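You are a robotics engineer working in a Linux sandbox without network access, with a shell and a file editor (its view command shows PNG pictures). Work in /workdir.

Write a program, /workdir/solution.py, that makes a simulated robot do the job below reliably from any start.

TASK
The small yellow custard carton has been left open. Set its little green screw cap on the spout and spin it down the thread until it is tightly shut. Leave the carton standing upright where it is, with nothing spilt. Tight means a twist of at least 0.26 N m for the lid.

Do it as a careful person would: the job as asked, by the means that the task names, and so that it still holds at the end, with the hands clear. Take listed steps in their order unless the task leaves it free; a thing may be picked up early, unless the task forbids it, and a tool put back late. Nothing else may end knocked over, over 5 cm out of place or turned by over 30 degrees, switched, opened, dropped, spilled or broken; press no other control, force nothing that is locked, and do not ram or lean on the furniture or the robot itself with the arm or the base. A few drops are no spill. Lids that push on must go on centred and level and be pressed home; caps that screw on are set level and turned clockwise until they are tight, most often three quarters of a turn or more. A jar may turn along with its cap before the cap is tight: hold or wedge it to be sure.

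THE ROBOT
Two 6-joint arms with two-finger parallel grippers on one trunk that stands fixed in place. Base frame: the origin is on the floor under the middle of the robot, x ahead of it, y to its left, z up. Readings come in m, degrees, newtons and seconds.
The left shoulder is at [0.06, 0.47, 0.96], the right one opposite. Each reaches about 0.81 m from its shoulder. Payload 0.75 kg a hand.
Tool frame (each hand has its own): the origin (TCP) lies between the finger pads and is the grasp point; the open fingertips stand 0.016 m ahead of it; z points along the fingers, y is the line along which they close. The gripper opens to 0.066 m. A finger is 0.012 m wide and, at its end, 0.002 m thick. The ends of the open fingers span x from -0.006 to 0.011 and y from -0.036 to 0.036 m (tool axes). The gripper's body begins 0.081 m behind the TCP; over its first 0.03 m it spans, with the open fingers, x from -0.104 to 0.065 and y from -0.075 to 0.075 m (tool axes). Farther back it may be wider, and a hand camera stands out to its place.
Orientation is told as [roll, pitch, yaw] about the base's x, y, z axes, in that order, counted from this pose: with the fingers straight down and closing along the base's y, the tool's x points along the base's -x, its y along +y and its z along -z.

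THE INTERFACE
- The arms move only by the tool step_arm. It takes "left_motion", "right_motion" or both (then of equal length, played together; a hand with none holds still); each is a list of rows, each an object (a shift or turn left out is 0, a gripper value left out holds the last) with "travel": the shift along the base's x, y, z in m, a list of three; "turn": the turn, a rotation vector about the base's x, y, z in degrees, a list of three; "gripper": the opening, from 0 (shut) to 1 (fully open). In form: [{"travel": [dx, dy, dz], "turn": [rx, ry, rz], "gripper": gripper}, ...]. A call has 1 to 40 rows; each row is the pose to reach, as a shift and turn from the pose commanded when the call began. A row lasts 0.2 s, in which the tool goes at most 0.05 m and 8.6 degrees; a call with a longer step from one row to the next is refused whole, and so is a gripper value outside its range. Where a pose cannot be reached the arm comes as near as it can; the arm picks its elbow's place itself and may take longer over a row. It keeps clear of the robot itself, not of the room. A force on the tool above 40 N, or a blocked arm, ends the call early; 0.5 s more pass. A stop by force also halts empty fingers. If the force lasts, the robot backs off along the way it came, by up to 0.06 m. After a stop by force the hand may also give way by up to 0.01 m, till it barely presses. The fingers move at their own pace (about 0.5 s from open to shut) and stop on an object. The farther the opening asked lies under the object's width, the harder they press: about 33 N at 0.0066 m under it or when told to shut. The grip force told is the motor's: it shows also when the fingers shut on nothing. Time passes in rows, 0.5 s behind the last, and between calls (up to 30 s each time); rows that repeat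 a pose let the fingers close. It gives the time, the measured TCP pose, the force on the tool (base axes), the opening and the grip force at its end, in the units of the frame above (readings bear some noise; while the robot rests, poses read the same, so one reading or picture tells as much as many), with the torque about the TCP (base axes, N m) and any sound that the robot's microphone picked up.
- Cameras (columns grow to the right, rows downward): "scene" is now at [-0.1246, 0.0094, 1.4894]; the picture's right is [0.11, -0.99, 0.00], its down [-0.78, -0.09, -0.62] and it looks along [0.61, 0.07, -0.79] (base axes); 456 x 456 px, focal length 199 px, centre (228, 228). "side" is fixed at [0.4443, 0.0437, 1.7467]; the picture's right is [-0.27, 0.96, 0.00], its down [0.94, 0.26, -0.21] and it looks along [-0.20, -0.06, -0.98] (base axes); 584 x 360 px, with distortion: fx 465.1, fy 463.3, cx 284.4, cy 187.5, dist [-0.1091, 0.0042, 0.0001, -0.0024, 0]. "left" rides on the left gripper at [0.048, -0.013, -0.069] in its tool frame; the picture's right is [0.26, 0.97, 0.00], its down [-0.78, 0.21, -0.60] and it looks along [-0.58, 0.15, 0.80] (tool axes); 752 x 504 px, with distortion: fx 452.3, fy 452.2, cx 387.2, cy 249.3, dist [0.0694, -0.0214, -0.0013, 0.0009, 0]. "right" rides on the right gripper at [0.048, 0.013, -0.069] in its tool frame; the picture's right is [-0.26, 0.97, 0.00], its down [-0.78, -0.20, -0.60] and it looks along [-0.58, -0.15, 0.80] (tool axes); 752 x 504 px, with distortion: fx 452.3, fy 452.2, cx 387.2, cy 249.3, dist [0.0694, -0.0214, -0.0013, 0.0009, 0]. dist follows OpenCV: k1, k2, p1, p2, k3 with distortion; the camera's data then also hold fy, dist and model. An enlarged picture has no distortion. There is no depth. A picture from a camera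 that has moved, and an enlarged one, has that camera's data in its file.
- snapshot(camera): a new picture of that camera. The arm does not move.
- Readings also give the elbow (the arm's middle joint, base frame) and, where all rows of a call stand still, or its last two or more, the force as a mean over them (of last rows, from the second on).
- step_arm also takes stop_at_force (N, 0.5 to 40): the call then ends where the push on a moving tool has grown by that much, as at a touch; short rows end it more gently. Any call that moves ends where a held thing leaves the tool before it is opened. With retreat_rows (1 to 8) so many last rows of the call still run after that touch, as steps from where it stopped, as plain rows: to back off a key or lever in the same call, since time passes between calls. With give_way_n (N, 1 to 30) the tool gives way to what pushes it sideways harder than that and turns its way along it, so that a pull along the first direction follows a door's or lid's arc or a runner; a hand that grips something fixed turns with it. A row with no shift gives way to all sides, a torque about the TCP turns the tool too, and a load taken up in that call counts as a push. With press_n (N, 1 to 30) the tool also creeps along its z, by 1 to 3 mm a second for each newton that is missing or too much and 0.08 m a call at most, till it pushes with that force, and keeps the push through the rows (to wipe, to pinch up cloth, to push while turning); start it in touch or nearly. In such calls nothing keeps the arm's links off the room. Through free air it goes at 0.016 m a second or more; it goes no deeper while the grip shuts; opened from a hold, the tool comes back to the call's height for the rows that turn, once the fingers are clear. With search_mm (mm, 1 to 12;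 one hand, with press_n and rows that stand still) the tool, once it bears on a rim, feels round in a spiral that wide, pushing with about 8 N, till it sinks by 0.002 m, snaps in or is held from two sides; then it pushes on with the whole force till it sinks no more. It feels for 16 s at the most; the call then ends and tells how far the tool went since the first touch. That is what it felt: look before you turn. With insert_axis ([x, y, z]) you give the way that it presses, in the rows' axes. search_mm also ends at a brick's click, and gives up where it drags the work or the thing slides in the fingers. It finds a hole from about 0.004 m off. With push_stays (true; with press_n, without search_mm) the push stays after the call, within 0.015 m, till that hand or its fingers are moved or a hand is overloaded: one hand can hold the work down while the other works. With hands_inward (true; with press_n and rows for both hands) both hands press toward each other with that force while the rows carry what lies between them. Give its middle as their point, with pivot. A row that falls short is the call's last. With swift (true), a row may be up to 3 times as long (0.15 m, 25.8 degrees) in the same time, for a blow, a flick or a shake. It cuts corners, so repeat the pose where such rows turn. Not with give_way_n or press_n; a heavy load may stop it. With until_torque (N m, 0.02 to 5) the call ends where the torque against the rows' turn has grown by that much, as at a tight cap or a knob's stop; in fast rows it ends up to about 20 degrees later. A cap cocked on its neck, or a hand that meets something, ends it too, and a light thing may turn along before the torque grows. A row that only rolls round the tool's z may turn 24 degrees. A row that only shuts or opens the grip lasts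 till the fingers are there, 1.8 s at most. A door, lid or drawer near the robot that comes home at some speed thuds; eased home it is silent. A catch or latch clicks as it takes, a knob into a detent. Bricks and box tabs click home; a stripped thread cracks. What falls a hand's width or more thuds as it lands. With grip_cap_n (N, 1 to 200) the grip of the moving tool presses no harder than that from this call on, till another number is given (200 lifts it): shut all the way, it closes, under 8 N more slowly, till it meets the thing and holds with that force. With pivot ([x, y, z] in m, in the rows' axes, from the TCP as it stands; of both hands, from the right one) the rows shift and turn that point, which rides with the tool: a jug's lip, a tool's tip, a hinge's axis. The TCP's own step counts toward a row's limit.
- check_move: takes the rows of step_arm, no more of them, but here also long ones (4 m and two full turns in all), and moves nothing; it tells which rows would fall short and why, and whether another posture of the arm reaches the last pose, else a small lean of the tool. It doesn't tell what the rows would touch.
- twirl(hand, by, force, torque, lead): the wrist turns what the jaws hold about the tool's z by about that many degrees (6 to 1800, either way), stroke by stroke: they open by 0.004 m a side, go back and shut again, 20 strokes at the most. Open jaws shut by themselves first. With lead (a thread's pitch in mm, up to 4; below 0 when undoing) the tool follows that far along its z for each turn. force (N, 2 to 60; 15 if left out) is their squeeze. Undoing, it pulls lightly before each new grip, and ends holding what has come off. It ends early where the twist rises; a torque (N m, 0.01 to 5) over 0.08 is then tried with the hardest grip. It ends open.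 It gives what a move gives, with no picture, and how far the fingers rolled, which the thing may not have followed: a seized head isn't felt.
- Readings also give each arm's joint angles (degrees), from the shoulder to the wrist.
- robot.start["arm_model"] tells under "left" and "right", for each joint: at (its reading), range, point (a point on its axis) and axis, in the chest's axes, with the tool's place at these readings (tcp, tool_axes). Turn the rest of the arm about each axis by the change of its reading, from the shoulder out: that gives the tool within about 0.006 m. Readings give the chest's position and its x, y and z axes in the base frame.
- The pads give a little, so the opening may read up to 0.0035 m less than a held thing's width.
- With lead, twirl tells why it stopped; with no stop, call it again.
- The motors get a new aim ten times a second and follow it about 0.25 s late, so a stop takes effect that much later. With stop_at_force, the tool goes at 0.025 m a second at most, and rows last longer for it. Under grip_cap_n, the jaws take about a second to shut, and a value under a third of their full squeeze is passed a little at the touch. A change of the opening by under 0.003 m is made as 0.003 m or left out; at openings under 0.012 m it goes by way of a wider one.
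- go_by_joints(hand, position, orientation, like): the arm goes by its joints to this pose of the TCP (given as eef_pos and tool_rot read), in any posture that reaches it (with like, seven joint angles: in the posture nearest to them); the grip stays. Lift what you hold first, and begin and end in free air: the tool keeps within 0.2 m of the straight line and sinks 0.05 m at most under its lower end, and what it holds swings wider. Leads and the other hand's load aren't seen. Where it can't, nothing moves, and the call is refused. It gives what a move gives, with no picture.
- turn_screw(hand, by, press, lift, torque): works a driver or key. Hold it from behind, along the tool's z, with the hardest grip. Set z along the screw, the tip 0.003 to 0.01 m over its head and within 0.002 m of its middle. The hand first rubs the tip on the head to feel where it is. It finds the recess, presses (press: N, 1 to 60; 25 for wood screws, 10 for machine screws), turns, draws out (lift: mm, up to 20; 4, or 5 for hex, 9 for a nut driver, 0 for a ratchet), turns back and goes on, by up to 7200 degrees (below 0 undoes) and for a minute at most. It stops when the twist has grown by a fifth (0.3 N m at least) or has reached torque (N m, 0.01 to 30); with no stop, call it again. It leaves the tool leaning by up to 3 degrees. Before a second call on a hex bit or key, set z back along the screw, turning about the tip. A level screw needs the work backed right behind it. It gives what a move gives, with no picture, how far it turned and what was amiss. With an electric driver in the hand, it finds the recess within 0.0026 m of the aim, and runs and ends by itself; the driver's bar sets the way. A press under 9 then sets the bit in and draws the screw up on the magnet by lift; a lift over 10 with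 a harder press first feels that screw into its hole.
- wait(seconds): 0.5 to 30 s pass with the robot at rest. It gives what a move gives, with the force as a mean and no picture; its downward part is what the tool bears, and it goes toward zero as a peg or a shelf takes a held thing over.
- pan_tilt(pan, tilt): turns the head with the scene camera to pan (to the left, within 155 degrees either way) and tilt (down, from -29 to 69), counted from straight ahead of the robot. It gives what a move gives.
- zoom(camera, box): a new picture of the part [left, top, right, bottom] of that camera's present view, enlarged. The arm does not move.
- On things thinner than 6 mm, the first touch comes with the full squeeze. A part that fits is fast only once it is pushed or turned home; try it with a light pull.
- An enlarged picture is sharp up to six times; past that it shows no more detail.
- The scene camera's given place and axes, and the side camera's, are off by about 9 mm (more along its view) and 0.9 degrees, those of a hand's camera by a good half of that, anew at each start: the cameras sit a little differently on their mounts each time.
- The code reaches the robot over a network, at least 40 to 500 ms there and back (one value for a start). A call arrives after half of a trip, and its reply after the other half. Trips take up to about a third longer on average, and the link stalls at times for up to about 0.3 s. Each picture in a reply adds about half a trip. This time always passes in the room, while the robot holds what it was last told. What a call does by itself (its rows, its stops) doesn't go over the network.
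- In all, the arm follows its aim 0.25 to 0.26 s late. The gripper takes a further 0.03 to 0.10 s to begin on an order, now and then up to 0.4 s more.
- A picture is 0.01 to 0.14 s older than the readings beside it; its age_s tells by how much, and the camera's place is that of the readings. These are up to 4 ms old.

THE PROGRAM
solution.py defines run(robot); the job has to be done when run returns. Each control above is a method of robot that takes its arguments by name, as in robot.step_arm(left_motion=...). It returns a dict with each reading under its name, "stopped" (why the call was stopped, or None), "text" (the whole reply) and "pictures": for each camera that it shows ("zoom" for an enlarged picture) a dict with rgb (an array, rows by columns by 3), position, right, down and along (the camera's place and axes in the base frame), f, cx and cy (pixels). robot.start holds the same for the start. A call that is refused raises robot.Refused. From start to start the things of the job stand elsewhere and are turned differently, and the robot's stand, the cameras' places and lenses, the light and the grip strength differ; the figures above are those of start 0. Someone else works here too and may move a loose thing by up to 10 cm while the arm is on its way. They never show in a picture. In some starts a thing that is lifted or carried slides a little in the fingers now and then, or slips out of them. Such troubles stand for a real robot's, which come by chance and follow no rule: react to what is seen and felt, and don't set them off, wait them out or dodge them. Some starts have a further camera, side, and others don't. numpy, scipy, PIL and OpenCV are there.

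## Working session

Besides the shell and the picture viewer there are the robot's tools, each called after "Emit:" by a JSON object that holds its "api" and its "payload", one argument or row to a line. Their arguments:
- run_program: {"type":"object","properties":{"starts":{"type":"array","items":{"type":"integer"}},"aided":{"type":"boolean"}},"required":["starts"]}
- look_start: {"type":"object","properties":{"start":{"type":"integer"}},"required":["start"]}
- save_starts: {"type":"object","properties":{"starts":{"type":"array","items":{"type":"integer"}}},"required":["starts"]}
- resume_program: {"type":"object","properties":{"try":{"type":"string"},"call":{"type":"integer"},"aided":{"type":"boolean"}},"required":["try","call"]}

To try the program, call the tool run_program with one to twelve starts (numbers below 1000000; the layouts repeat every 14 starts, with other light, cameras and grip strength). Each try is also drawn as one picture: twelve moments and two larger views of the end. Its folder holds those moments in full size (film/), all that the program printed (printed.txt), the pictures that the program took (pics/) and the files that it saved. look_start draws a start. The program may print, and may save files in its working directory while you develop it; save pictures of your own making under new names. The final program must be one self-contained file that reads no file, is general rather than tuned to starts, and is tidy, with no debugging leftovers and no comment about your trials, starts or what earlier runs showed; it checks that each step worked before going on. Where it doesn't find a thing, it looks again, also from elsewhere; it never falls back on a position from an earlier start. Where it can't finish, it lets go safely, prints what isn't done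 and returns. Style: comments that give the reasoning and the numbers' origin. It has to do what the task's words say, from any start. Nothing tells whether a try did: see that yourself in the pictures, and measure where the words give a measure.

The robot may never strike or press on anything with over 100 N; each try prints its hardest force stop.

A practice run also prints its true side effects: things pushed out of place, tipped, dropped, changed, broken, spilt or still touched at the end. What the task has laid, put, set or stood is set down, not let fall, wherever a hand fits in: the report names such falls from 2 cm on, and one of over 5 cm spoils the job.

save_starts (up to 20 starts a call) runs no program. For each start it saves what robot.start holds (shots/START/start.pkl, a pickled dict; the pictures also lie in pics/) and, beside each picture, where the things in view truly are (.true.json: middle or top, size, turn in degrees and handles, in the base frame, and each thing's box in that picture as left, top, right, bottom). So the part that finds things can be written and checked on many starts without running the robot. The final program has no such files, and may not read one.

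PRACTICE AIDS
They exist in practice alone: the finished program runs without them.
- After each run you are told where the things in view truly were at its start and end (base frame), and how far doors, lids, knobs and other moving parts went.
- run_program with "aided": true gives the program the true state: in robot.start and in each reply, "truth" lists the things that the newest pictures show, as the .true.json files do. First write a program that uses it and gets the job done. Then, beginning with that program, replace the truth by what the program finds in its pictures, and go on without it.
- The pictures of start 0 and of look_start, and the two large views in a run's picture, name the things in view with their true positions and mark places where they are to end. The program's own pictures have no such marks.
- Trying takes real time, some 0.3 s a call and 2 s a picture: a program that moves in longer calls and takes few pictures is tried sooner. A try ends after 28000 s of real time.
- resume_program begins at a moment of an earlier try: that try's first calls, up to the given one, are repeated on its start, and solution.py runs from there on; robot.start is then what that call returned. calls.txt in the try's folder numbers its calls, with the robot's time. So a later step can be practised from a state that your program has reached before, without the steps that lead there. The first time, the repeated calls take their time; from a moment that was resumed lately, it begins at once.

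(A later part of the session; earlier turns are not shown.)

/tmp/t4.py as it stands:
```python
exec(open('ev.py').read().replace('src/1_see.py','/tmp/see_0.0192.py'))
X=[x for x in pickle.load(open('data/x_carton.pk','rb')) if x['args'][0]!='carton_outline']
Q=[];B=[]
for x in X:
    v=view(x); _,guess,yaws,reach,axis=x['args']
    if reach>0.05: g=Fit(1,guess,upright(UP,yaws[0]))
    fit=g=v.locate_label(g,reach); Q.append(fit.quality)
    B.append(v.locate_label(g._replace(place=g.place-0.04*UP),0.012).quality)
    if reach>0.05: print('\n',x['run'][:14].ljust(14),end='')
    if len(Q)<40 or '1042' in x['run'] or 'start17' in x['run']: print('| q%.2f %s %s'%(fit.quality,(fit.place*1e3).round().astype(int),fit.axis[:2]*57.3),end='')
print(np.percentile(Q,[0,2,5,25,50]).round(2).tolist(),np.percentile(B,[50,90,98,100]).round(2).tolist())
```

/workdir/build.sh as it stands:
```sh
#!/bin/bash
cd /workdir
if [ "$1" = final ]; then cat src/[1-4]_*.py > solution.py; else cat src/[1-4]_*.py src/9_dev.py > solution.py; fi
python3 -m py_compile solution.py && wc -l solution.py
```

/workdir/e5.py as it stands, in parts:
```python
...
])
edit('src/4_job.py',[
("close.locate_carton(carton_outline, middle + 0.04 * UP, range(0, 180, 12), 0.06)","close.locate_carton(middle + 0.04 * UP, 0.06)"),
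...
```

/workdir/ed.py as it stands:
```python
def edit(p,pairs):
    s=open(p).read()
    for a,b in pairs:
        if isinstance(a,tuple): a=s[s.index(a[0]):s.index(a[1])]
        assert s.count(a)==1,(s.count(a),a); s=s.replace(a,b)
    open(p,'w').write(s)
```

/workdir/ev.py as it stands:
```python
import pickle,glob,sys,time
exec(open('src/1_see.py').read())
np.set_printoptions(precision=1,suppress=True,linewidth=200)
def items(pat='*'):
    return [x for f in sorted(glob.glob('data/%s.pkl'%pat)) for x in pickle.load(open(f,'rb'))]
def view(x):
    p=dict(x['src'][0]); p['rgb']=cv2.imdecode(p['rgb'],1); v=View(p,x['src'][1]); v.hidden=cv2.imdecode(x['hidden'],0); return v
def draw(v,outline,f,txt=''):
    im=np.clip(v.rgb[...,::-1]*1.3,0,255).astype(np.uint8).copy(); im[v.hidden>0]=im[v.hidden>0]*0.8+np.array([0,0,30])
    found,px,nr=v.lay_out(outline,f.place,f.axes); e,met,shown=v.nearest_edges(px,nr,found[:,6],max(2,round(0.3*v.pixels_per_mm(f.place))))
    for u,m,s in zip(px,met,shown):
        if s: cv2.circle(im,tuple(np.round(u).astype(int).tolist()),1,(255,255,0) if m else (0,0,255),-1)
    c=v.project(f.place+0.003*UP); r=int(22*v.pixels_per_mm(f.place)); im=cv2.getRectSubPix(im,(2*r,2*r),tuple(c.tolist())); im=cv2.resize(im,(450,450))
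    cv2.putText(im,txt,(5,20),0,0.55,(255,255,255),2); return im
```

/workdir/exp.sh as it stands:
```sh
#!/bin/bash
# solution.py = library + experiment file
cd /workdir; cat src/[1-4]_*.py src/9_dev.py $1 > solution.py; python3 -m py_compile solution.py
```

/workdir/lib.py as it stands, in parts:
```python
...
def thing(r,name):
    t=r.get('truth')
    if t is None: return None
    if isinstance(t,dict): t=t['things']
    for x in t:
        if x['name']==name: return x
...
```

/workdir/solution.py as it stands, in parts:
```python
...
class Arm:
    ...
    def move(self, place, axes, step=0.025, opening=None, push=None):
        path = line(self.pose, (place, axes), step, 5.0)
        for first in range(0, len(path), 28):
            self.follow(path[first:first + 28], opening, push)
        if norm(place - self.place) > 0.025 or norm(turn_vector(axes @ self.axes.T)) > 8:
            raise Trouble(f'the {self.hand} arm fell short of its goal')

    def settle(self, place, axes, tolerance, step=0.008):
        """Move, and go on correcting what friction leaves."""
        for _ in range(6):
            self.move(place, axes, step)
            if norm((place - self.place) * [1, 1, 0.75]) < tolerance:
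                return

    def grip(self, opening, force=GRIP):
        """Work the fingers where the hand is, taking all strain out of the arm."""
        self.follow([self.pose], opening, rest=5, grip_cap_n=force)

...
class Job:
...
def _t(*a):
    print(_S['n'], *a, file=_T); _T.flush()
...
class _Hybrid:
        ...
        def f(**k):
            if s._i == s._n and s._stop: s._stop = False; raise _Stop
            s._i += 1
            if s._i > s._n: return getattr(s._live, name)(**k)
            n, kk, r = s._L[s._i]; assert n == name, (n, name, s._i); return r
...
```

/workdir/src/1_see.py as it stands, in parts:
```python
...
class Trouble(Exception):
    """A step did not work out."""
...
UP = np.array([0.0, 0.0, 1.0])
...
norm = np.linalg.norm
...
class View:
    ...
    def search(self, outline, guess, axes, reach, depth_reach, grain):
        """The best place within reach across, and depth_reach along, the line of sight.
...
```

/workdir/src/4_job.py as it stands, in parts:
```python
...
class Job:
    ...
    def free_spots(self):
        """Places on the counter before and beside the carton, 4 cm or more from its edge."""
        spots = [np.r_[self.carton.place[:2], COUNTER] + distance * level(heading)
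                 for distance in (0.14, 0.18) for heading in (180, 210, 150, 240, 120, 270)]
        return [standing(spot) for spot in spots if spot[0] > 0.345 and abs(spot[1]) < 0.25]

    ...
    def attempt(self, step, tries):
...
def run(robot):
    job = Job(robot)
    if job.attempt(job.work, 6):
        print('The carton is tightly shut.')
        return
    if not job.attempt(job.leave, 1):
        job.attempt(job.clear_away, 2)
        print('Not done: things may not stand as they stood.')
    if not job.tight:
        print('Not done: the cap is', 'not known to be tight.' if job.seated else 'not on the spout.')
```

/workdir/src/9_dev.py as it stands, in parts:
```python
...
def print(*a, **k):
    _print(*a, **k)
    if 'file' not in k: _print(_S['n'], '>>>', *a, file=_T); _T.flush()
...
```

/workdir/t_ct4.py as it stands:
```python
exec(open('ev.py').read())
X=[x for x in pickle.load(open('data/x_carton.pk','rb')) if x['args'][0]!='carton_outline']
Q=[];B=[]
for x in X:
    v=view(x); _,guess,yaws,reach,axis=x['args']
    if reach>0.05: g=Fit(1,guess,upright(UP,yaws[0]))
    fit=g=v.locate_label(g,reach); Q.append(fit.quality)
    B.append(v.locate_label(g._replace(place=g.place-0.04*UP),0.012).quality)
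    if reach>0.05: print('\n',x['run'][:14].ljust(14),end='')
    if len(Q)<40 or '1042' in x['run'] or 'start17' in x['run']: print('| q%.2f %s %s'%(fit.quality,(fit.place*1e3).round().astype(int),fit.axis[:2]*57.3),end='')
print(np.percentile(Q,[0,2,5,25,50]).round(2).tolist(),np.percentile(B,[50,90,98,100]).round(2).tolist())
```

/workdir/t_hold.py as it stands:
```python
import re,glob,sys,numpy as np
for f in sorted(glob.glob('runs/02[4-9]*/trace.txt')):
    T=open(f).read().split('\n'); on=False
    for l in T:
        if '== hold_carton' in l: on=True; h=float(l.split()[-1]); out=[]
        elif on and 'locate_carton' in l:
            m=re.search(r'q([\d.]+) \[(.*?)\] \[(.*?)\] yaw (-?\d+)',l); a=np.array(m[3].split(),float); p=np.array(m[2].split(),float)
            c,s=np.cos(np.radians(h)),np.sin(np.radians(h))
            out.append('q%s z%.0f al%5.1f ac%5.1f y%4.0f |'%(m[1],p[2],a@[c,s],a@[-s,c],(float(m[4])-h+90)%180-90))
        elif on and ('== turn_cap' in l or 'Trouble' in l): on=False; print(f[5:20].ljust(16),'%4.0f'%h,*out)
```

```bash
cd /workdir && grep -n "LABEL" src/1_see.py && for w in 0.0192 0.0190 0.0188; do sed -e "s/0\.0194/$w/g" src/1_see.py > /tmp/see_$w.py; sed -e "s#exec(open('ev.py').read())#exec(open('ev.py').read().replace('src/1_see.py','/tmp/see_$w.py'))#" t_ct4.py > /tmp/t4.py; python3 /tmp/t4.py | grep -E 'start14|start16|start20|1042|^ 027_start99'; done
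```

```text
98:LABEL = np.array([(-0.0194, -0.09), (-0.0194, -0.0247), (-0.0095, -0.0247), (0.0, -0.0343),
185:    corners = np.insert(LABEL, 0, CARTON_HALF[0], axis=1) * [np.sign(eye[0]), np.sign(eye[0]), 1]
 024_start14   | q0.89 [ 426   95 1020] [1.2 0.4]| q0.93 [ 427   98 1020] [0.8 1.7]| q0.84 [ 428   98 1021] [0.5 2.5]
 025_start16   | q0.97 [ 475   77 1048] [ 3.2 -6.5]| q0.89 [ 470   77 1049] [ 3.8 -8.2]| q0.91 [ 468   79 1044] [ 4.4 -5.5]
 025_start20   | q0.89 [ 465   68 1016] [-0.2 -1.2]| q0.85 [ 469   73 1017] [-0.7 -0.2]| q0.68 [ 471   78 1018] [-0.9  1.3]
 027_start1042 | q0.92 [ 475   79 1016] [-0.1 -1.2]| q0.77 [ 478   91 1019] [-0.7  2.2]| q0.88 [ 477   90 1021] [-1.   2.3]
 027_start2043 
 027_start2043 
 027_start2043 
 027_start2043 
 027_start2043 
 027_start99005[0.68, 0.7, 0.75, 0.88, 0.92] [0.3, 0.5, 0.57, 0.58]
 024_start14   | q0.91 [ 427   94 1019] [1.  1.4]| q0.91 [ 428   97 1019] [0.7 2.3]| q0.82 [ 428   98 1021] [0.5 2.4]
 025_start16   | q1.00 [ 475   76 1047] [ 3.3 -6.1]| q0.91 [ 470   78 1048] [ 3.9 -7. ]| q0.95 [ 469   79 1043] [ 4.6 -4.9]
 025_start20   | q0.86 [ 466   69 1016] [-0.1 -0.8]| q0.79 [ 469   73 1017] [-0.9  0.2]| q0.66 [ 471   78 1018] [-1.   1.5]
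 027_start1042 | q0.97 [ 475   79 1016] [-0.1 -0.7]| q0.79 [ 478   90 1018] [-0.7  2.3]| q0.88 [ 477   90 1020] [-1.   2.3]
 027_start2043 
 027_start2043 
 027_start2043 
 027_start2043 
 027_start2043 
 027_start99005[0.66, 0.74, 0.77, 0.88, 0.93] [0.3, 0.5, 0.57, 0.59]
 024_start14   | q0.91 [ 427   94 1018] [0.6 2.8]| q0.90 [ 428   96 1019] [0.6 2.6]| q0.81 [ 429   97 1020] [0.4 2.4]
 025_start16   | q0.98 [ 475   75 1046] [ 3.5 -5.4]| q0.95 [ 471   77 1047] [ 4.1 -6. ]| q0.93 [ 469   78 1043] [ 4.7 -4.7]
 025_start20   | q0.88 [ 467   70 1016] [ 0.  -0.2]| q0.77 [ 469   73 1017] [-1.   0.4]| q0.77 [ 472   80 1019] [-1.1  2.2]
 027_start1042 | q0.95 [ 476   80 1015] [-0.1 -0.2]| q0.80 [ 478   90 1018] [-0.7  2.5]| q0.88 [ 477   89 1019] [-1.   2.4]
 027_start2043 
 027_start2043 
 027_start2043 
 027_start2043 
 027_start2043 
 027_start99005[0.7, 0.73, 0.76, 0.88, 0.94] [0.3, 0.5, 0.56, 0.6]
```

```bash
cd /workdir && sed -i 's/0\.0194/0.019/g' src/1_see.py && cat > exp028.py <<'E'

# ---- fault injection (practice only)
_LAY=[(.43,.09),(.527,-.032),(.439,.1),(.453,.124),(.473,.087),(.437,.167),(.485,.07),(.393,.188),(.426,.192),(.544,.113),(.448,.122),(.408,.185),(.405,.054),(.528,.161)]
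_run2=run
def run(robot):
    c=_lib.thing(robot.start,'custard carton')['centre']
    lay=int(np.argmin([np.hypot(c[0]-x,c[1]-y) for x,y in _LAY]))
    sc=eval(open('/workdir/scenario.txt').read()).get(lay,('none',))
    _t('scenario',lay,sc); done=[]
    sv=Job.survey
    def survey(self,with_cap):
        sv(self,with_cap)
        if not done and sc[0] in('cap','carton'):
            done.append(1); f=getattr(self,sc[0]); setattr(self,sc[0],f._replace(place=f.place+[sc[1],sc[2],0]))
    Job.survey=survey
    def drop(arm):
        done.append(1); arm.grip(0.6); arm.grip(0.0); raise Trouble('(injected) the cap left the tool')
    pk=Job.pick
    def pick(self,arm,grasp):
        pk(self,arm,grasp)
        if not done and sc[0]=='drop':
            arm.move(arm.place+sc[1]*UP,arm.axes); drop(arm)
    Job.pick=pick
    _run2(robot)
E
cat > scenario.txt <<'E'
{0:('cap',0.0,-0.08),3:('carton',-0.03,0.08),4:('drop',0.0),2:('drop',0.06),6:('drop',0.16),13:('none',),9:('carton',-0.06,-0.03),5:('drop',0.16)}
E
./exp.sh exp028.py && wc -l solution.py
```

```text
1437 solution.py
```

Emit:
{"api": "run_program", "payload": {
  "starts": [2043,1042,0,3,4,2,9,19],
  "aided": true
}}

```text
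start 2043: the program ran to its end; ended at 300 s after 196 calls; force stops 0; side effects: none; picture: runs/028_start2043/film.png
truly, at the start (base frame, m): custard carton middle [0.528, 0.161, 0.956], turned 40.0 degrees; lid middle [0.41, -0.1, 0.895], turned 90.0 degrees; mug middle [0.609, 0.013, 1.294], turned -122.0 degrees; soup bowl middle [0.664, -0.157, 1.281], turned -89.0 degrees; apple middle [0.66, -0.05, 0.92], turned 140.0 degrees; apple middle [0.66, -0.15, 0.923], turned -170.0 degrees; apple middle [0.66, 0.05, 0.92], turned 90.0 degrees; mug middle [0.61, 0.181, 1.294], turned -129.0 degrees; fruit bowl middle [0.55, 0.45, 0.932], turned 90.0 degrees
truly, at the end (base frame, m): custard carton middle [0.529, 0.161, 0.956], turned 42.0 degrees; fruit bowl middle [0.55, 0.45, 0.932], turned 90.0 degrees; lid middle [0.529, 0.161, 1.021], turned -124.0 degrees; mug middle [0.613, 0.345, 1.294], turned -120.0 degrees; soup bowl middle [0.668, -0.358, 1.281], turned -90.0 degrees; dresser top drawer middle [0.482, -0.342, 0.739], slid to 0.0 (shut 0.0, open 0.3); mug middle [0.61, 0.181, 1.294], turned -129.0 degrees; cake plate middle [0.681, 0.572, 1.26], turned -81.0 degrees; cake plate middle [0.681, 0.572, 1.269], turned -58.0 degrees; cake plate middle [0.681, 0.572, 1.279], turned -35.0 degrees; apple middle [0.66, -0.25, 0.92], turned -120.0 degrees; cake plate middle [0.681, 0.572, 1.288], turned -12.0 degrees; cake plate middle [0.681, 0.572, 1.297], turned 11.0 degrees
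truly, parts that move: dresser top drawer slides from 0 (shut) to 300 (open) mm: 0 at the start, 0 to 0 on the way, 0 at the end; dresser third drawer slides from 0 (shut) to 300 (open) mm: 0 at the start, 0 to 0 on the way, 0 at the end
The cap sits 4.6 mm deep on the spout.
The cap is 5.0 mm deep and takes a twist of 0.06 N m.
The cap is 5.5 mm deep and takes a twist of 0.00 N m.
The cap is 6.0 mm deep and takes a twist of 0.00 N m.
The cap is 6.6 mm deep and takes a twist of 0.04 N m.
The cap is 7.0 mm deep and takes a twist of 0.00 N m.
The cap is 7.5 mm deep and takes a twist of 0.39 N m.
The cap is 7.5 mm deep and takes a twist of 0.52 N m.
The cap is 7.6 mm deep and takes a twist of 0.46 N m.
The carton is tightly shut.

start 1042: the program ran to its end; ended at 377 s after 250 calls; force stops 0; side effects: none; picture: runs/028_start1042/film.png
truly, at the start (base frame, m): custard carton middle [0.485, 0.07, 0.956], turned -48.0 degrees; lid middle [0.41, -0.05, 0.895], turned 90.0 degrees; mug middle [0.609, 0.063, 1.294], turned -122.0 degrees; mug middle [0.61, 0.232, 1.294], turned -129.0 degrees; apple middle [0.66, 0.1, 0.92], turned 90.0 degrees; soup bowl middle [0.665, -0.107, 1.281], turned -89.0 degrees; mug middle [0.613, 0.395, 1.294], turned -120.0 degrees; apple middle [0.66, 0.0, 0.92], turned 140.0 degrees
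truly, at the end (base frame, m): custard carton middle [0.483, 0.077, 0.956], turned -47.0 degrees; fruit bowl middle [0.55, 0.5, 0.932], turned 90.0 degrees; mug middle [0.613, 0.395, 1.294], turned -120.0 degrees; mug middle [0.61, 0.232, 1.294], turned -129.0 degrees; lid middle [0.483, 0.077, 1.021], turned 169.0 degrees; soup bowl middle [0.668, -0.308, 1.281], turned -90.0 degrees; dresser top drawer middle [0.482, -0.292, 0.739], slid to 0.0 (shut 0.0, open 0.3)
truly, parts that move: dresser top drawer slides from 0 (shut) to 300 (open) mm: 0 at the start, 0 to 0 on the way, 0 at the end; dresser third drawer slides from 0 (shut) to 300 (open) mm: 0 at the start, 0 to 0 on the way, 0 at the end
Trouble: (injected) the cap left the tool.
The cap sits 4.7 mm deep on the spout.
The cap is 7.6 mm deep and takes a twist of 0.61 N m.
The cap is 7.5 mm deep and takes a twist of 0.56 N m.
The carton is tightly shut.

start 0: the program ran to its end; ended at 343 s after 224 calls; force stops 0; side effects: none; picture: runs/028_start0/film.png
truly, at the start (base frame, m): custard carton middle [0.43, 0.09, 0.956], turned -17.0 degrees; lid middle [0.41, -0.05, 0.895], turned 90.0 degrees; mug middle [0.609, 0.063, 1.294], turned -122.0 degrees; mug middle [0.61, 0.231, 1.294], turned -129.0 degrees; soup bowl middle [0.664, -0.107, 1.281], turned -89.0 degrees; apple middle [0.66, -0.1, 0.923], turned -170.0 degrees; apple middle [0.66, 0.1, 0.92], turned 90.0 degrees; apple middle [0.66, 0.0, 0.92], turned 140.0 degrees
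truly, at the end (base frame, m): custard carton middle [0.429, 0.093, 0.956], turned -17.0 degrees; fruit bowl middle [0.55, 0.5, 0.932], turned 90.0 degrees; mug middle [0.613, 0.395, 1.294], turned -120.0 degrees; lid middle [0.429, 0.093, 1.021], turned 147.0 degrees; mug middle [0.61, 0.231, 1.294], turned -129.0 degrees; soup bowl middle [0.668, -0.308, 1.281], turned -90.0 degrees; dresser top drawer middle [0.482, -0.292, 0.739], slid to 0.0 (shut 0.0, open 0.3)
truly, parts that move: dresser top drawer slides from 0 (shut) to 300 (open) mm: 0 at the start, 0 to 0 on the way, 0 at the end; dresser third drawer slides from 0 (shut) to 300 (open) mm: 0 at the start, 0 to 0 on the way, 0 at the end
Trouble: the cap is not where it was.
The cap sits 4.7 mm deep on the spout.
The cap is 7.5 mm deep and takes a twist of 0.37 N m.
The cap is 7.6 mm deep and takes a twist of 0.51 N m.
The carton is tightly shut.

start 3: the program ran to its end; ended at 300 s after 169 calls; force stops 0; side effects: none; picture: runs/028_start3/film.png
truly, at the start (base frame, m): custard carton middle [0.453, 0.124, 0.956], turned -63.0 degrees; lid middle [0.41, -0.1, 0.895], turned 90.0 degrees; mug middle [0.61, 0.181, 1.294], turned -129.0 degrees; mug middle [0.609, 0.013, 1.294], turned -122.0 degrees; mug middle [0.613, 0.345, 1.294], turned -120.0 degrees; fruit bowl middle [0.55, 0.45, 0.932], turned 90.0 degrees; soup bowl middle [0.664, -0.157, 1.281], turned -89.0 degrees; apple middle [0.66, -0.05, 0.92], turned 140.0 degrees; apple middle [0.66, -0.15, 0.923], turned -170.0 degrees; apple middle [0.66, 0.05, 0.92], turned 90.0 degrees
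truly, at the end (base frame, m): custard carton middle [0.448, 0.125, 0.956], turned -62.0 degrees; fruit bowl middle [0.55, 0.45, 0.932], turned 90.0 degrees; lid middle [0.448, 0.125, 1.021], turned -161.0 degrees; mug middle [0.613, 0.345, 1.294], turned -120.0 degrees; soup bowl middle [0.668, -0.358, 1.281], turned -90.0 degrees; mug middle [0.61, 0.181, 1.294], turned -129.0 degrees; dresser top drawer middle [0.482, -0.342, 0.739], slid to 0.0 (shut 0.0, open 0.3); cake plate middle [0.681, 0.572, 1.26], turned -81.0 degrees; cake plate middle [0.681, 0.572, 1.269], turned -58.0 degrees; cake plate middle [0.681, 0.572, 1.279], turned -35.0 degrees; cake plate middle [0.681, 0.572, 1.288], turned -12.0 degrees; apple middle [0.66, -0.25, 0.92], turned -120.0 degrees; cake plate middle [0.681, 0.572, 1.297], turned 11.0 degrees
truly, parts that move: dresser top drawer slides from 0 (shut) to 300 (open) mm: 0 at the start, 0 to 0 on the way, 0 at the end; dresser third drawer slides from 0 (shut) to 300 (open) mm: 0 at the start, 0 to 0 on the way, 0 at the end
Trouble: the carton has been moved.
The cap sits 4.6 mm deep on the spout.
The cap is 6.9 mm deep and takes a twist of 0.02 N m.
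The cap is 7.4 mm deep and takes a twist of 0.29 N m.
The cap is 7.5 mm deep and takes a twist of 0.38 N m.
The carton is tightly shut.

start 4: the program ran to its end; ended at 304 s after 159 calls; force stops 0; side effects: none; picture: runs/028_start4/film.png
truly, at the start (base frame, m): custard carton middle [0.473, 0.087, 0.956], turned -82.0 degrees; lid middle [0.41, -0.05, 0.895], turned 90.0 degrees; mug middle [0.609, 0.063, 1.294], turned -122.0 degrees; mug middle [0.61, 0.231, 1.294], turned -129.0 degrees; soup bowl middle [0.664, -0.107, 1.281], turned -89.0 degrees; apple middle [0.66, -0.1, 0.923], turned -170.0 degrees
truly, at the end (base frame, m): custard carton middle [0.471, 0.087, 0.956], turned -82.0 degrees; fruit bowl middle [0.55, 0.5, 0.932], turned 90.0 degrees; mug middle [0.613, 0.395, 1.294], turned -120.0 degrees; lid middle [0.471, 0.087, 1.021], turned 173.0 degrees; mug middle [0.61, 0.231, 1.294], turned -129.0 degrees; soup bowl middle [0.668, -0.308, 1.281], turned -90.0 degrees; dresser top drawer middle [0.482, -0.292, 0.739], slid to 0.0 (shut 0.0, open 0.3)
truly, parts that move: dresser top drawer slides from 0 (shut) to 300 (open) mm: 0 at the start, 0 to 0 on the way, 0 at the end; dresser third drawer slides from 0 (shut) to 300 (open) mm: 0 at the start, 0 to 0 on the way, 0 at the end
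Trouble: (injected) the cap left the tool.
The cap sits 4.7 mm deep on the spout.
The cap is 5.5 mm deep and takes a twist of 0.00 N m.
The cap is 6.3 mm deep and takes a twist of 0.00 N m.
The cap is 6.9 mm deep and takes a twist of 0.06 N m.
The cap is 7.5 mm deep and takes a twist of 0.36 N m.
The cap is 7.6 mm deep and takes a twist of 0.38 N m.
The carton is tightly shut.

start 2: the program ran to its end; ended at 236 s after 172 calls; force stops 0; side effects: none; picture: runs/028_start2/film.png
truly, at the start (base frame, m): custard carton middle [0.439, 0.1, 0.956], turned 89.0 degrees; lid middle [0.41, -0.05, 0.895], turned 90.0 degrees; mug middle [0.609, 0.063, 1.294], turned -122.0 degrees; soup bowl middle [0.664, -0.107, 1.281], turned -89.0 degrees; fruit bowl middle [0.55, 0.5, 0.932], turned 90.0 degrees; apple middle [0.66, -0.1, 0.923], turned -170.0 degrees; apple middle [0.66, 0.0, 0.92], turned 140.0 degrees
truly, at the end (base frame, m): custard carton middle [0.439, 0.1, 0.956], turned 91.0 degrees; fruit bowl middle [0.55, 0.5, 0.932], turned 90.0 degrees; mug middle [0.613, 0.395, 1.294], turned -120.0 degrees; lid middle [0.439, 0.1, 1.021], turned 155.0 degrees; mug middle [0.61, 0.231, 1.294], turned -129.0 degrees; soup bowl middle [0.668, -0.308, 1.281], turned -90.0 degrees; dresser top drawer middle [0.482, -0.292, 0.739], slid to 0.0 (shut 0.0, open 0.3)
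truly, parts that move: dresser top drawer slides from 0 (shut) to 300 (open) mm: 0 at the start, 0 to 0 on the way, 0 at the end; dresser third drawer slides from 0 (shut) to 300 (open) mm: 0 at the start, 0 to 0 on the way, 0 at the end
Trouble: (injected) the cap left the tool.
The cap sits 4.7 mm deep on the spout.
The cap is 5.5 mm deep and takes a twist of 0.00 N m.
The cap is 6.4 mm deep and takes a twist of 0.00 N m.
The cap is 7.0 mm deep and takes a twist of 0.04 N m.
The cap is 7.5 mm deep and takes a twist of 0.45 N m.
The cap is 7.6 mm deep and takes a twist of 0.41 N m.
The carton is tightly shut.

start 9: the program ran to its end; ended at 291 s after 192 calls; force stops 0; side effects: none; picture: runs/028_start9/film.png
truly, at the start (base frame, m): custard carton middle [0.544, 0.113, 0.956], turned -82.0 degrees; lid middle [0.41, 0.05, 0.895], turned 90.0 degrees; mug middle [0.609, 0.163, 1.294], turned -122.0 degrees; mug middle [0.61, 0.332, 1.294], turned -129.0 degrees; apple middle [0.66, 0.2, 0.92], turned 90.0 degrees; soup bowl middle [0.664, -0.007, 1.281], turned -89.0 degrees; mug middle [0.613, 0.495, 1.294], turned -120.0 degrees; apple middle [0.66, 0.1, 0.92], turned 140.0 degrees; apple middle [0.66, -0.1, 0.92], turned -120.0 degrees; soup bowl middle [0.668, -0.208, 1.281], turned -90.0 degrees; apple middle [0.66, 0.0, 0.923], turned -170.0 degrees
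truly, at the end (base frame, m): custard carton middle [0.538, 0.114, 0.956], turned -81.0 degrees; mug middle [0.61, 0.332, 1.294], turned -129.0 degrees; mug middle [0.613, 0.495, 1.294], turned -120.0 degrees; fruit bowl middle [0.55, 0.6, 0.932], turned 90.0 degrees; lid middle [0.538, 0.114, 1.021], turned 154.0 degrees; mug middle [0.609, 0.163, 1.294], turned -122.0 degrees
truly, parts that move: dresser top drawer slides from 0 (shut) to 300 (open) mm: 0 at the start, 0 to 0 on the way, 0 at the end; dresser third drawer slides from 0 (shut) to 300 (open) mm: 0 at the start, 0 to 0 on the way, 0 at the end
The cap sits 4.7 mm deep on the spout.
The cap is 6.0 mm deep and takes a twist of 0.05 N m.
The cap is 6.8 mm deep and takes a twist of 0.04 N m.
The cap is 7.4 mm deep and takes a twist of 0.23 N m.
The cap is 7.5 mm deep and takes a twist of 0.54 N m.
The carton is tightly shut.

start 19: the program ran to its end; ended at 287 s after 208 calls; force stops 0; side effects: none; picture: runs/028_start19/film.png
truly, at the start (base frame, m): custard carton middle [0.437, 0.167, 0.956], turned 127.0 degrees; mug middle [0.61, 0.181, 1.294], turned -129.0 degrees; mug middle [0.613, 0.345, 1.294], turned -120.0 degrees; fruit bowl middle [0.55, 0.45, 0.932], turned 90.0 degrees; soup bowl middle [0.668, -0.358, 1.281], turned -90.0 degrees; mug middle [0.609, 0.013, 1.294], turned -122.0 degrees; lid middle [0.41, -0.1, 0.895], turned 90.0 degrees; mug middle [0.727, 0.349, 1.294], turned -126.0 degrees; mug middle [0.731, 0.178, 1.294], turned -127.0 degrees; apple middle [0.66, 0.05, 0.92], turned 90.0 degrees
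truly, at the end (base frame, m): custard carton middle [0.432, 0.169, 0.956], turned 126.0 degrees; lid middle [0.432, 0.169, 1.021], turned -154.0 degrees; fruit bowl middle [0.55, 0.45, 0.932], turned 90.0 degrees; mug middle [0.613, 0.345, 1.294], turned -120.0 degrees; soup bowl middle [0.668, -0.358, 1.281], turned -90.0 degrees; dresser top drawer middle [0.482, -0.342, 0.739], slid to 0.0 (shut 0.0, open 0.3); mug middle [0.61, 0.181, 1.294], turned -129.0 degrees; cake plate middle [0.681, 0.572, 1.26], turned -81.0 degrees; cake plate middle [0.681, 0.572, 1.269], turned -58.0 degrees; cake plate middle [0.681, 0.572, 1.279], turned -35.0 degrees; apple middle [0.66, -0.25, 0.92], turned -120.0 degrees; cake plate middle [0.681, 0.572, 1.288], turned -12.0 degrees; cake plate middle [0.681, 0.572, 1.297], turned 11.0 degrees
truly, parts that move: dresser top drawer slides from 0 (shut) to 300 (open) mm: 0 at the start, 0 to 0 on the way, 0 at the end; dresser third drawer slides from 0 (shut) to 300 (open) mm: 0 at the start, 0 to 0 on the way, 0 at the end
Trouble: (injected) the cap left the tool.
The cap sits 4.6 mm deep on the spout.
The cap is 7.6 mm deep and takes a twist of 0.43 N m.
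The cap is 7.7 mm deep and takes a twist of 0.36 N m.
The carton is tightly shut.
```

```bash
cd /workdir; for s in 1042 4 2 19; do echo "--- $s"; grep -B3 -A14 injected runs/028_start$s/trace.txt | cut -c1-190; done; sed -i "s/'locate_carton' in l/'locate_label' in l/; s/02\[4-9\]/%s/; s#/trace.txt')#/trace.txt'%sys.argv[1])#" t_hold.py; python3 t_hold.py 028; python3 sumry.py 028
```

```text
--- 1042
18   L move [ 419.   -43.8 1078.4] [-47  38   1] err [ 2.3 -3.  -0.9]
19   L grip [ 418.7  -43.7 1081. ] [-47  38   1] gap 39.2 eff [-0.4  1.3  0.5  0.1 -0.4] 0.03 tz 0.08 lid [415 -52 895] y90 t0 cus [485  70 956] y-48 t0
20   L grip [ 418.8  -44.3 1081.3] [-47  38   1] gap 0.9 eff [-0.3 -0.4  0.5  0.1  0.1] 0.05 tz -0.01 lid [415 -52 895] y90 t0 cus [485  70 956] y-48 t0
20 >>> Trouble: (injected) the cap left the tool.
20 == survey 1.0
21   L grip [ 419.   -44.1 1081.2] [-47  39   1] gap 46.0 eff [ 0.3  0.3  0.4 -0.1 -0.3] -0.01 tz 0.01 lid [415 -52 895] y90 t0 cus [485  70 956] y-48 t0
22   L move [ 296.8  422.1 1136.6] [-20  27   0] err [-3.2  2.1 16.6]
24     locate_carton q0.83 [ 478.6   55.5 1036.2] [-0.4  0.1] yaw 130  - cus [485  70 956] y-48 t0
24 == pick left Grasp(room=0.03, heading=np.float64(-45.76198814182726), lean=40)
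25   L move [ 400.7  -37.1 1064.4] [-45  38   0] err [  2.5   0.8 -13.6]
27   L move [396.6 -36.2 945.6] [-46  40   0] err [-1.6  1.7 -2.1]
28     cap_outline q0.93 [423.1 -42.8 883.1] [-0.  -2.2]   lid [415 -52 895] y90 t0 cus [485  70 956] y-48 t0
29   L settle [412.2 -35.3 917.1] [-47  39   2] err [-1.1 -1.3  2.3]
30     cap_outline q0.94 [423.5 -43.9 883.8] [ 0.3 -2.2]   lid [415 -52 895] y90 t0 cus [485  70 956] y-48 t0
31   L settle [421.9 -42.4 903.2] [-47  38   2] err [ 1.1 -0.6 -0.1]
32     cap_outline q0.94 [423.5 -44.5 884.4] [ 0.3 -2. ]   lid [415 -52 895] y90 t0 cus [485  70 956] y-48 t0
33   L grip [422.6 -42.5 903. ] [-47  39   2] gap 26.2 eff [-0.  -0.6  1.8 -0.1 -0.5] -0.05 tz 0.13 lid [417 -51 896] y90 t1 cus [485  70 956] y-48 t0
34   L move [424.2 -43.9 918.8] [-47  38   2] err [ 1.6 -1.4  0.8]
--- 4
18   L move [410.9 -48.2 926.5] [-35  40   0] err [ 0.  -0.4  1. ]
19   L grip [411.  -48.1 926.5] [-35  40   0] gap 40.0 eff [-0.3 -0.4 -0.8  0.1  0.4] 0.04 tz -0.17 lid [410 -61 895] y90 t0 cus [473  87 956] y-82 t0
20   L grip [411.  -47.8 926.5] [-35  40   0] gap 0.0 eff [ 0.3  0.4 -1.4  0.   0.4] -0.00 tz -0.17 lid [410 -61 895] y90 t0 cus [473  87 956] y-82 t0
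20 >>> Trouble: (injected) the cap left the tool.
20 == survey 1.0
21   L grip [410.9 -48.5 926.5] [-35  40  -1] gap 46.1 eff [-0.1 -0.3  0.4 -0.   0.3] -0.02 tz -0.13 lid [410 -61 895] y90 t0 cus [473  87 956] y-82 t0
22   L move [387.1 -29.4 963. ] [-35  40   0] err [ 1.9  0.3 -2. ]
23   L move [ 388.2  -31.1 1074.8] [-35  39   0] err [ 1.1 -1.7 -3.2]
24   L move [ 297.5  421.7 1134.1] [-20  26  -1] err [-2.5  1.7 14.1]
26     locate_carton q0.83 [ 475.2   84.8 1026.2] [-0.8  0.9] yaw 98  lid [410 -61 895] y90 t0 cus [473  87 956] y-82 t0
26 == pick left Grasp(room=0.03, heading=np.float64(-35.93488262948957), lean=40)
27   L move [ 392.8  -42.4 1062.9] [-36  39   1] err [  1.4  -0.2 -15.1]
29   L move [390.2 -40.2 948.1] [-36  40   0] err [-1.2  2.   0.4]
30     cap_outline q0.93 [413.8 -59.1 890.5] [ 0.1 -0.1]   lid [410 -61 895] y90 t0 cus [473  87 956] y-82 t0
31   L settle [400.5 -51.2 921.5] [-36  40   0] err [-2.  -0.3 -0.5]
32     cap_outline q0.94 [414.  -59.2 891.5] [ 0.5 -0.2]   lid [410 -61 895] y90 t0 cus [473  87 956] y-82 t0
34   L settle [411.2 -56.4 910.3] [-36  40   0] err [ 0.3  0.6 -0.6]
35     cap_outline q0.96 [414.1 -59.3 891.7] [ 0.3 -0.2]   lid [410 -61 895] y90 t0 cus [473  87 956] y-82 t0
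--- 2
19   L move [416.6 -49.7 987.5] [-26  45   0] err [ 1.7 -2.2  2.1]
20   L grip [416.9 -49.8 988.4] [-26  46   0] gap 39.3 eff [-0.2  0.6  1.9 -0.1 -0.4] -0.08 tz 0.22 lid [415 -55 895] y90 t0 cus [439 100 956] y89 t0
21   L grip [417.1 -49.9 988.7] [-25  46  -1] gap 0.0 eff [ 0.6  0.2 -0.8  0.   0.3] 0.01 tz -0.19 lid [415 -55 895] y90 t0 cus [439 100 956] y89 t0
21 >>> Trouble: (injected) the cap left the tool.
21 == survey 1.0
22   L grip [417.1 -49.8 988.9] [-25  46  -1] gap 46.6 eff [ 1.1  0.7 -1.7  0.   0.2] -0.00 tz -0.12 lid [415 -55 895] y90 t0 cus [439 100 956] y89 t0
23   L move [ 385.8  -34.3 1027.4] [-25  46  -1] err [ 0.7 -0.5  3.5]
24   L move [ 386.   -36.4 1069.1] [-25  45  -1] err [ 0.2 -2.1 -8.9]
25   L move [ 296.5  419.5 1134.2] [-20  27  -1] err [-3.5 -0.5 14.2]
27     locate_carton q0.69 [ 434.1  102.9 1026.9] [ 0.  -1.3] yaw 93  - cus [439 100 956] y89 t0
27 == pick left Grasp(room=0.03, heading=np.float64(-15.604454518168126), lean=45)
28   L move [ 378.4  -35.9 1066.4] [-16  44   2] err [  3.    0.9 -11.6]
30   L move [373.5 -34.1 944.6] [-16  45   0] err [-1.9  2.7  0.3]
31     cap_outline q0.96 [425.  -50.3 891.1] [-0.6  0.6]   lid [415 -55 895] y90 t0 cus [439 100 956] y89 t0
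33   L settle [408.6 -45.8 922. ] [-15  46  -1] err [ 0.5 -0.4  0.1]
34     cap_outline q0.97 [422.9 -52.2 891.2] [-0.6  0.5]   lid [415 -55 895] y90 t0 cus [439 100 956] y89 t0
35   L settle [418.5 -50.2 909.4] [-16  46   0] err [ 0.8  0.5 -0.7]
36     cap_outline q0.93 [422.9 -52.7 891.3] [-0.8  0.5]   lid [415 -55 895] y90 t0 cus [439 100 956] y89 t0
--- 19
19   L move [ 415.6  -94.6 1083. ] [-60  44   2] err [ 2.2 -6.2  6.5]
20   L grip [ 416.   -94.5 1083.1] [-60  44   3] gap 39.1 eff [ 0.3 -0.5 -0.8 -0.1  0.2] -0.03 tz -0.03 lid [ 414 -101  895] y94 t0 cus [437 167 956] y127 t0
21   L grip [ 416.   -94.2 1083.4] [-60  44   3] gap 0.0 eff [-0.3  0.5  0.1 -0.1 -0.2] -0.01 tz -0.02 lid [ 414 -101  895] y94 t0 cus [437 167 956] y127 t0
21 >>> Trouble: (injected) the cap left the tool.
21 == survey 1.0
22   L grip [ 416.3  -94.  1083.8] [-60  44   3] gap 46.0 eff [ 0.6 -0.3 -0.7 -0.1  0.2] -0.05 tz -0.01 lid [ 414 -101  895] y94 t0 cus [437 167 956] y127 t0
23   L move [ 297.6  422.  1139.1] [-20  26   0] err [-2.4  2.  19.1]
25     locate_carton q0.68 [ 424.   165.8 1038.2] [-0.6 -1.2] yaw 125  lid [ 414 -101  895] y94 t0 cus [437 167 956] y127 t0
25 == pick left Grasp(room=0.03, heading=np.float64(-57.808515218931014), lean=45)
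26   L move [ 395.   -61.2 1061.9] [-58  44   0] err [  0.4   0.4 -16.1]
28   L move [394.4 -58.2 944.7] [-58  45   0] err [-0.2  3.4  0.4]
29     cap_outline q0.96 [420.2 -95.6 881.6] [-0.4 -2.4]   lid [ 414 -101  895] y94 t0 cus [437 167 956] y127 t0
30   L settle [410.4 -83.2 913.3] [-59  44   2] err [-0.4 -0.8  0.2]
31     cap_outline q0.97 [420.7 -96.2 883.3] [-0.6 -2.4]   lid [ 414 -101  895] y94 t0 cus [437 167 956] y127 t0
32   L settle [417.8 -92.1 903.7] [-60  43   3] err [0.1 0.5 1.3]
33     cap_outline q0.93 [421.  -96.1 883.6] [-0.8 -2.2]   lid [ 414 -101  895] y94 t0 cus [437 167 956] y127 t0
34   L grip [418.8 -92.  903.9] [-60  43   3] gap 26.2 eff [ 0.3 -0.6  1.6 -0.  -0.4] -0.01 tz -0.01 lid [ 415 -100  896] y95 t0 cus [437 167 956] y127 t0
35   L move [418.6 -92.1 915.9] [-60  42   3] err [-0.2 -0.1 -3. ]
028_start0/trac   105 q0.92 z1023 al  0.2 ac -1.0 y  -2 | q0.87 z1023 al  0.6 ac -0.8 y  -1 | q0.77 z1023 al  0.9 ac -0.6 y  -2 |
028_start1042/t    92 q0.93 z1017 al  1.2 ac  0.3 y   3 | q0.90 z1019 al  1.7 ac  0.4 y   3 | q0.80 z1020 al  2.2 ac  0.6 y   2 |
028_start19/tra    91 q0.98 z1023 al -1.2 ac -0.3 y  13 | q0.97 z1024 al -1.2 ac -0.4 y  11 | q0.95 z1024 al  0.2 ac -0.6 y  11 |
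028_start2/trac    92 q0.98 z1048 al -6.1 ac -3.8 y  -9 | q0.97 z1049 al -6.2 ac -4.2 y  -8 | q0.91 z1044 al -4.9 ac -5.1 y  -9 |
028_start2043/t    47 q1.00 z1035 al -2.1 ac -2.5 y -10 | q0.97 z1036 al -2.1 ac -2.7 y  -9 | q0.97 z1035 al -1.7 ac -3.0 y  -9 |
028_start3/trac   100 q0.92 z1034 al -2.1 ac  2.4 y   4 | q0.87 z1033 al -1.7 ac  2.5 y   3 | q0.83 z1032 al -1.1 ac  2.6 y   3 |
028_start4/trac   100 q0.95 z1035 al -1.3 ac  0.3 y  -1 | q0.93 z1035 al -1.1 ac  0.5 y  -1 | q0.78 z1033 al -0.5 ac  0.6 y  -1 |
028_start9/trac    83 q0.92 z1026 al -2.1 ac -2.5 y  12 | q0.88 z1026 al -0.8 ac -2.7 y  11 | q0.79 z1026 al  0.0 ac -2.8 y  10 |
028_start0 calls 225 turned 270.0 carton moved 3 (max 8) yaw 0 tilt 1 strokes 8 minq [[0.08, 0.25], [0.69, 0.69], [0.38, 0.53], [0.75, 0.77]] grip 27.3 [('18', 'the cap is not where it was.')]
028_start1042 calls 251 turned 285.0 carton moved 7 (max 14) yaw 1 tilt 3 strokes 10 minq [[0.82, 0.91], [0.66, 0.78], [0.47, 0.61], [0.81, 0.83]] grip 26.7 [('20', '(injected) the cap left the tool.')]
028_start19 calls 209 turned 270.0 carton moved 5 (max 11) yaw -1 tilt 2 strokes 7 minq [[0.86, 0.9], [0.69, 0.7], [0.56, 0.58], [0.68, 0.69]] grip 21.6 [('21', '(injected) the cap left the tool.')]
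028_start2 calls 173 turned 270.0 carton moved 0 (max 1) yaw 2 tilt 1 strokes 5 minq [[0.92, 0.93], [0.71, 0.76], [0.58, 0.58], [0.68, 0.69]] grip 27.2 [('21', '(injected) the cap left the tool.')]
028_start2043 calls 197 turned 269.0 carton moved 1 (max 1) yaw 2 tilt 0 strokes 8 minq [[0.89, 0.9], [0.67, 0.69], [0.57, 0.62], [0.76]] grip 21.6 []
028_start3 calls 170 turned 270.0 carton moved 5 (max 10) yaw 1 tilt 3 strokes 6 minq [[0.86, 0.9], [0.75, 0.75], [0.51, 0.58], [0.55, 0.61]] grip 26.4 [('8', 'the carton has been moved.')]
028_start4 calls 160 turned 271.0 carton moved 2 (max 2) yaw 0 tilt 1 strokes 5 minq [[0.76, 0.93], [0.8, 0.81], [0.66, 0.69], [0.83, 0.85]] grip 26.3 [('20', '(injected) the cap left the tool.')]
028_start9 calls 193 turned 270.0 carton moved 6 (max 6) yaw 1 tilt 2 strokes 6 minq [[0.77, 0.92], [0.13, 0.73], [0.6, 0.61], [0.77]] grip 26.7 []
```

```bash
cd /workdir && cat > e6.py <<'E'
from ed import edit
edit('src/4_job.py',[
("for heading in (180, 210, 150, 240, 120, 270)]","for heading in (180, 210, 150, 240, 120, 270, 90)]"),
("job.attempt(job.work, 6)","job.attempt(job.work, 8)"),
])
edit('src/1_see.py',[
("""\"\"\"The carton's pose from afar. Its walls bulge and its corners are round, hence the wide bands.\"\"\"""",
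 """\"\"\"The carton's pose from afar. The bands are wide for its bulging walls and round corners.\"\"\""""),
])
E
python3 e6.py; sed -i 's/job.attempt(job.work, 6)/job.attempt(job.work, 8)/' src/9_dev.py; ./build.sh final; awk 'length>104{print FILENAME": "FNR": "length}' solution.py; python3 -m pyflakes solution.py 2>&1 | head; python3 - <<'E'
import re,collections
s=open('/workdir/solution.py').read()
c=collections.Counter(re.findall(r'[A-Za-z_]\w*',re.sub(r'#.*|"""[\s\S]*?"""','',s)))
print([k for k in re.findall(r'def (\w+)',s)+re.findall(r'\b([A-Z][A-Z_]{2,})\b',s) if c[k]==1])
E
./build.sh; cat sumry.py; cat > near.py <<'E'
"""near-misses in traced runs"""
import re,glob,sys,numpy as np
for f in sorted(glob.glob('runs/%s*/trace.txt'%sys.argv[1])):
    T=open(f).read().split('\n'); Q={}; tw=[]; tr=[]; hz=[]; tilt=[]; gaps=[]; seat=0; inseat=False; big=[]
    for l in T:
        m=re.search(r'(\w+) q([\d.]+) \[(.*?)\] \[(.*?)\]',l)
        if m:
            Q.setdefault(m[1],[]).append(float(m[2]))
            if m[1]=='locate_label': hz.append(round(float(m[3].split()[2])))
            if m[1]=='locate_capped' and float(m[2])>0.5: tilt.append(np.array(m[4].split(),float))
            if m[1]=='spout_outline': seat+=1
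        m=re.search(r'is ([\d.]+) mm deep and takes a twist of ([\d.]+)',l)
        if m: tw.append('%s/%s'%(m[1],m[2][1:]))
        if 'Trouble' in l: tr.append(l)
        m=re.search(r'follow.*gap ([\d.]+)',l)
        if m and abs(float(m[1])-26.2)>0.8: gaps.append(float(m[1]))
        m=re.search(r'^(\d+) .*settle.*err \[(.*?)\]',l)
        if m and np.linalg.norm(np.array(m[2].split(),float))>5: big.append(m[1])
    n=int(f.split('start')[1].split('/')[0])
    print(n,'L%d'%(n%14),T[-2].split()[0],'calls; minq',{k.replace('locate_','').replace('_outline',''):(min(v),sum(q<0.5 for q in v)) for k,v in Q.items()},'spoutlooks',seat,'hz',hz,'tiltspan %.1f'%np.ptp(tilt,axis=0).max(),'gaps',gaps[::2],'bigerr',big,'\n    ',*tw[-4:],*tr)
E
python3 near.py 027
```

```text
1340 solution.py
solution.py: 106: 105
solution.py: 377: 105
solution.py: 528: 108
solution.py: 654: 106
python3.13: No module named pyflakes
['run', 'INTER_LINEAR', 'BORDER_REPLICATE', 'INTER_AREA', 'MORPH_CLOSE']
1413 solution.py
"""one-line summaries from the dev traces"""
import sys,glob,re,lib,numpy as np
for d in sorted(glob.glob('runs/%s_*'%sys.argv[1])):
    L=lib.readlog(d,False); t=0; rel=None; c0=None; worst=0; tilt=0
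    for n,k,r in L:
        a,b=lib.thing(r,'lid'),lib.thing(r,'custard carton')
        if b:
            c0=c0 or b; c1=b; worst=max(worst,np.linalg.norm(np.subtract(b['centre'],c0['centre']))); tilt=max(tilt,b['tilt'])
        if a and b and a['centre'][2]<1.0255 and a['centre'][2]>1.01 and np.linalg.norm(np.subtract(a['centre'],b['centre'])[:2])<0.012:
            x=a['yaw']-b['yaw']; t+=0 if rel is None else (rel-x+180)%360-180; rel=x
    T=open(d+'/trace.txt').read()
    q={k:sorted(float(x) for x in re.findall(k+r'\w* q(\d\.\d+)',T)) for k in('cap_outl','spout','locate_capped','locate_carton')}
    print(d[5:],'calls',len(L),'turned',t,'carton moved %.0f (max %.0f) yaw %.0f tilt %d'%(1e3*np.linalg.norm(np.subtract(c1['centre'],c0['centre'])),1e3*worst,(c1['yaw']-c0['yaw']+180)%360-180,tilt),'strokes',T.count('== turn_cap'),'minq',[v[:2] for v in q.values()],'grip',max(r['left_gripper_force'] for n,k,r in L if 'left_gripper_force' in r),re.findall(r'(\d+) >>> Trouble: (.{0,50})',T))
1042 L6 213 calls; minq {'carton': (0.77, 0), 'cap': (0.47, 1), 'spout': (0.79, 0), 'capped': (0.25, 1)} spoutlooks 3 hz [] tiltspan 8.5 gaps [] bigerr ['131', '138'] 
     7.5/.63 7.5/.53
170048 L4 147 calls; minq {'carton': (0.76, 0), 'cap': (0.88, 0), 'spout': (0.13, 1), 'capped': (0.64, 0)} spoutlooks 4 hz [] tiltspan 2.5 gaps [] bigerr [] 
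     6.2/.00 6.9/.00 7.5/.48 7.6/.45
2043 L13 291 calls; minq {'carton': (0.54, 0), 'cap': (0.85, 0), 'spout': (0.7, 0), 'capped': (0.65, 0)} spoutlooks 3 hz [] tiltspan 1.6 gaps [] bigerr ['49', '76', '103', '130'] 
     7.1/.13 7.5/.56 7.6/.53 7.6/.49 49 >>> Trouble: the right arm fell short of its goal. 76 >>> Trouble: the right arm fell short of its goal. 103 >>> Trouble: the right arm fell short of its goal. 130 >>> Trouble: the right arm fell short of its goal.
3044 L6 168 calls; minq {'carton': (0.71, 0), 'cap': (0.9, 0), 'spout': (0.74, 0), 'capped': (0.55, 0)} spoutlooks 3 hz [] tiltspan 2.2 gaps [] bigerr [] 
     7.3/.07 7.6/.50
38 L10 158 calls; minq {'carton': (0.78, 0), 'cap': (0.89, 0), 'spout': (0.67, 0), 'capped': (0.29, 1)} spoutlooks 5 hz [] tiltspan 1.6 gaps [] bigerr [] 
     6.1/.04 6.8/.03 7.5/.47 7.5/.38
380049 L5 183 calls; minq {'carton': (0.64, 0), 'cap': (0.93, 0), 'spout': (0.64, 0), 'capped': (0.6, 0)} spoutlooks 3 hz [] tiltspan 2.4 gaps [25.1] bigerr [] 
     7.4/.23 7.5/.24 7.5/.62
4045 L13 183 calls; minq {'carton': (0.76, 0), 'cap': (0.89, 0), 'spout': (0.71, 0), 'capped': (0.62, 0)} spoutlooks 3 hz [] tiltspan 1.4 gaps [] bigerr [] 
     7.1/.00 7.5/.35 7.6/.63 7.6/.65
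55046 L12 185 calls; minq {'carton': (0.69, 0), 'cap': (0.8, 0), 'spout': (0.73, 0), 'capped': (0.62, 0)} spoutlooks 3 hz [] tiltspan 6.0 gaps [] bigerr [] 
     7.0/.06 7.5/.37 7.6/.59 7.6/.46
60047 L1 215 calls; minq {'carton': (0.7, 0), 'cap': (0.82, 0), 'spout': (0.63, 0), 'capped': (0.57, 0)} spoutlooks 3 hz [] tiltspan 2.2 gaps [] bigerr [] 
     7.6/.36 7.6/.39 7.5/.38
990050 L12 183 calls; minq {'carton': (0.79, 0), 'cap': (0.75, 0), 'spout': (0.41, 1), 'capped': (0.64, 0)} spoutlooks 4 hz [] tiltspan 6.1 gaps [24.2] bigerr [] 
     7.0/.00 7.6/.45 7.6/.00 7.6/.55
```

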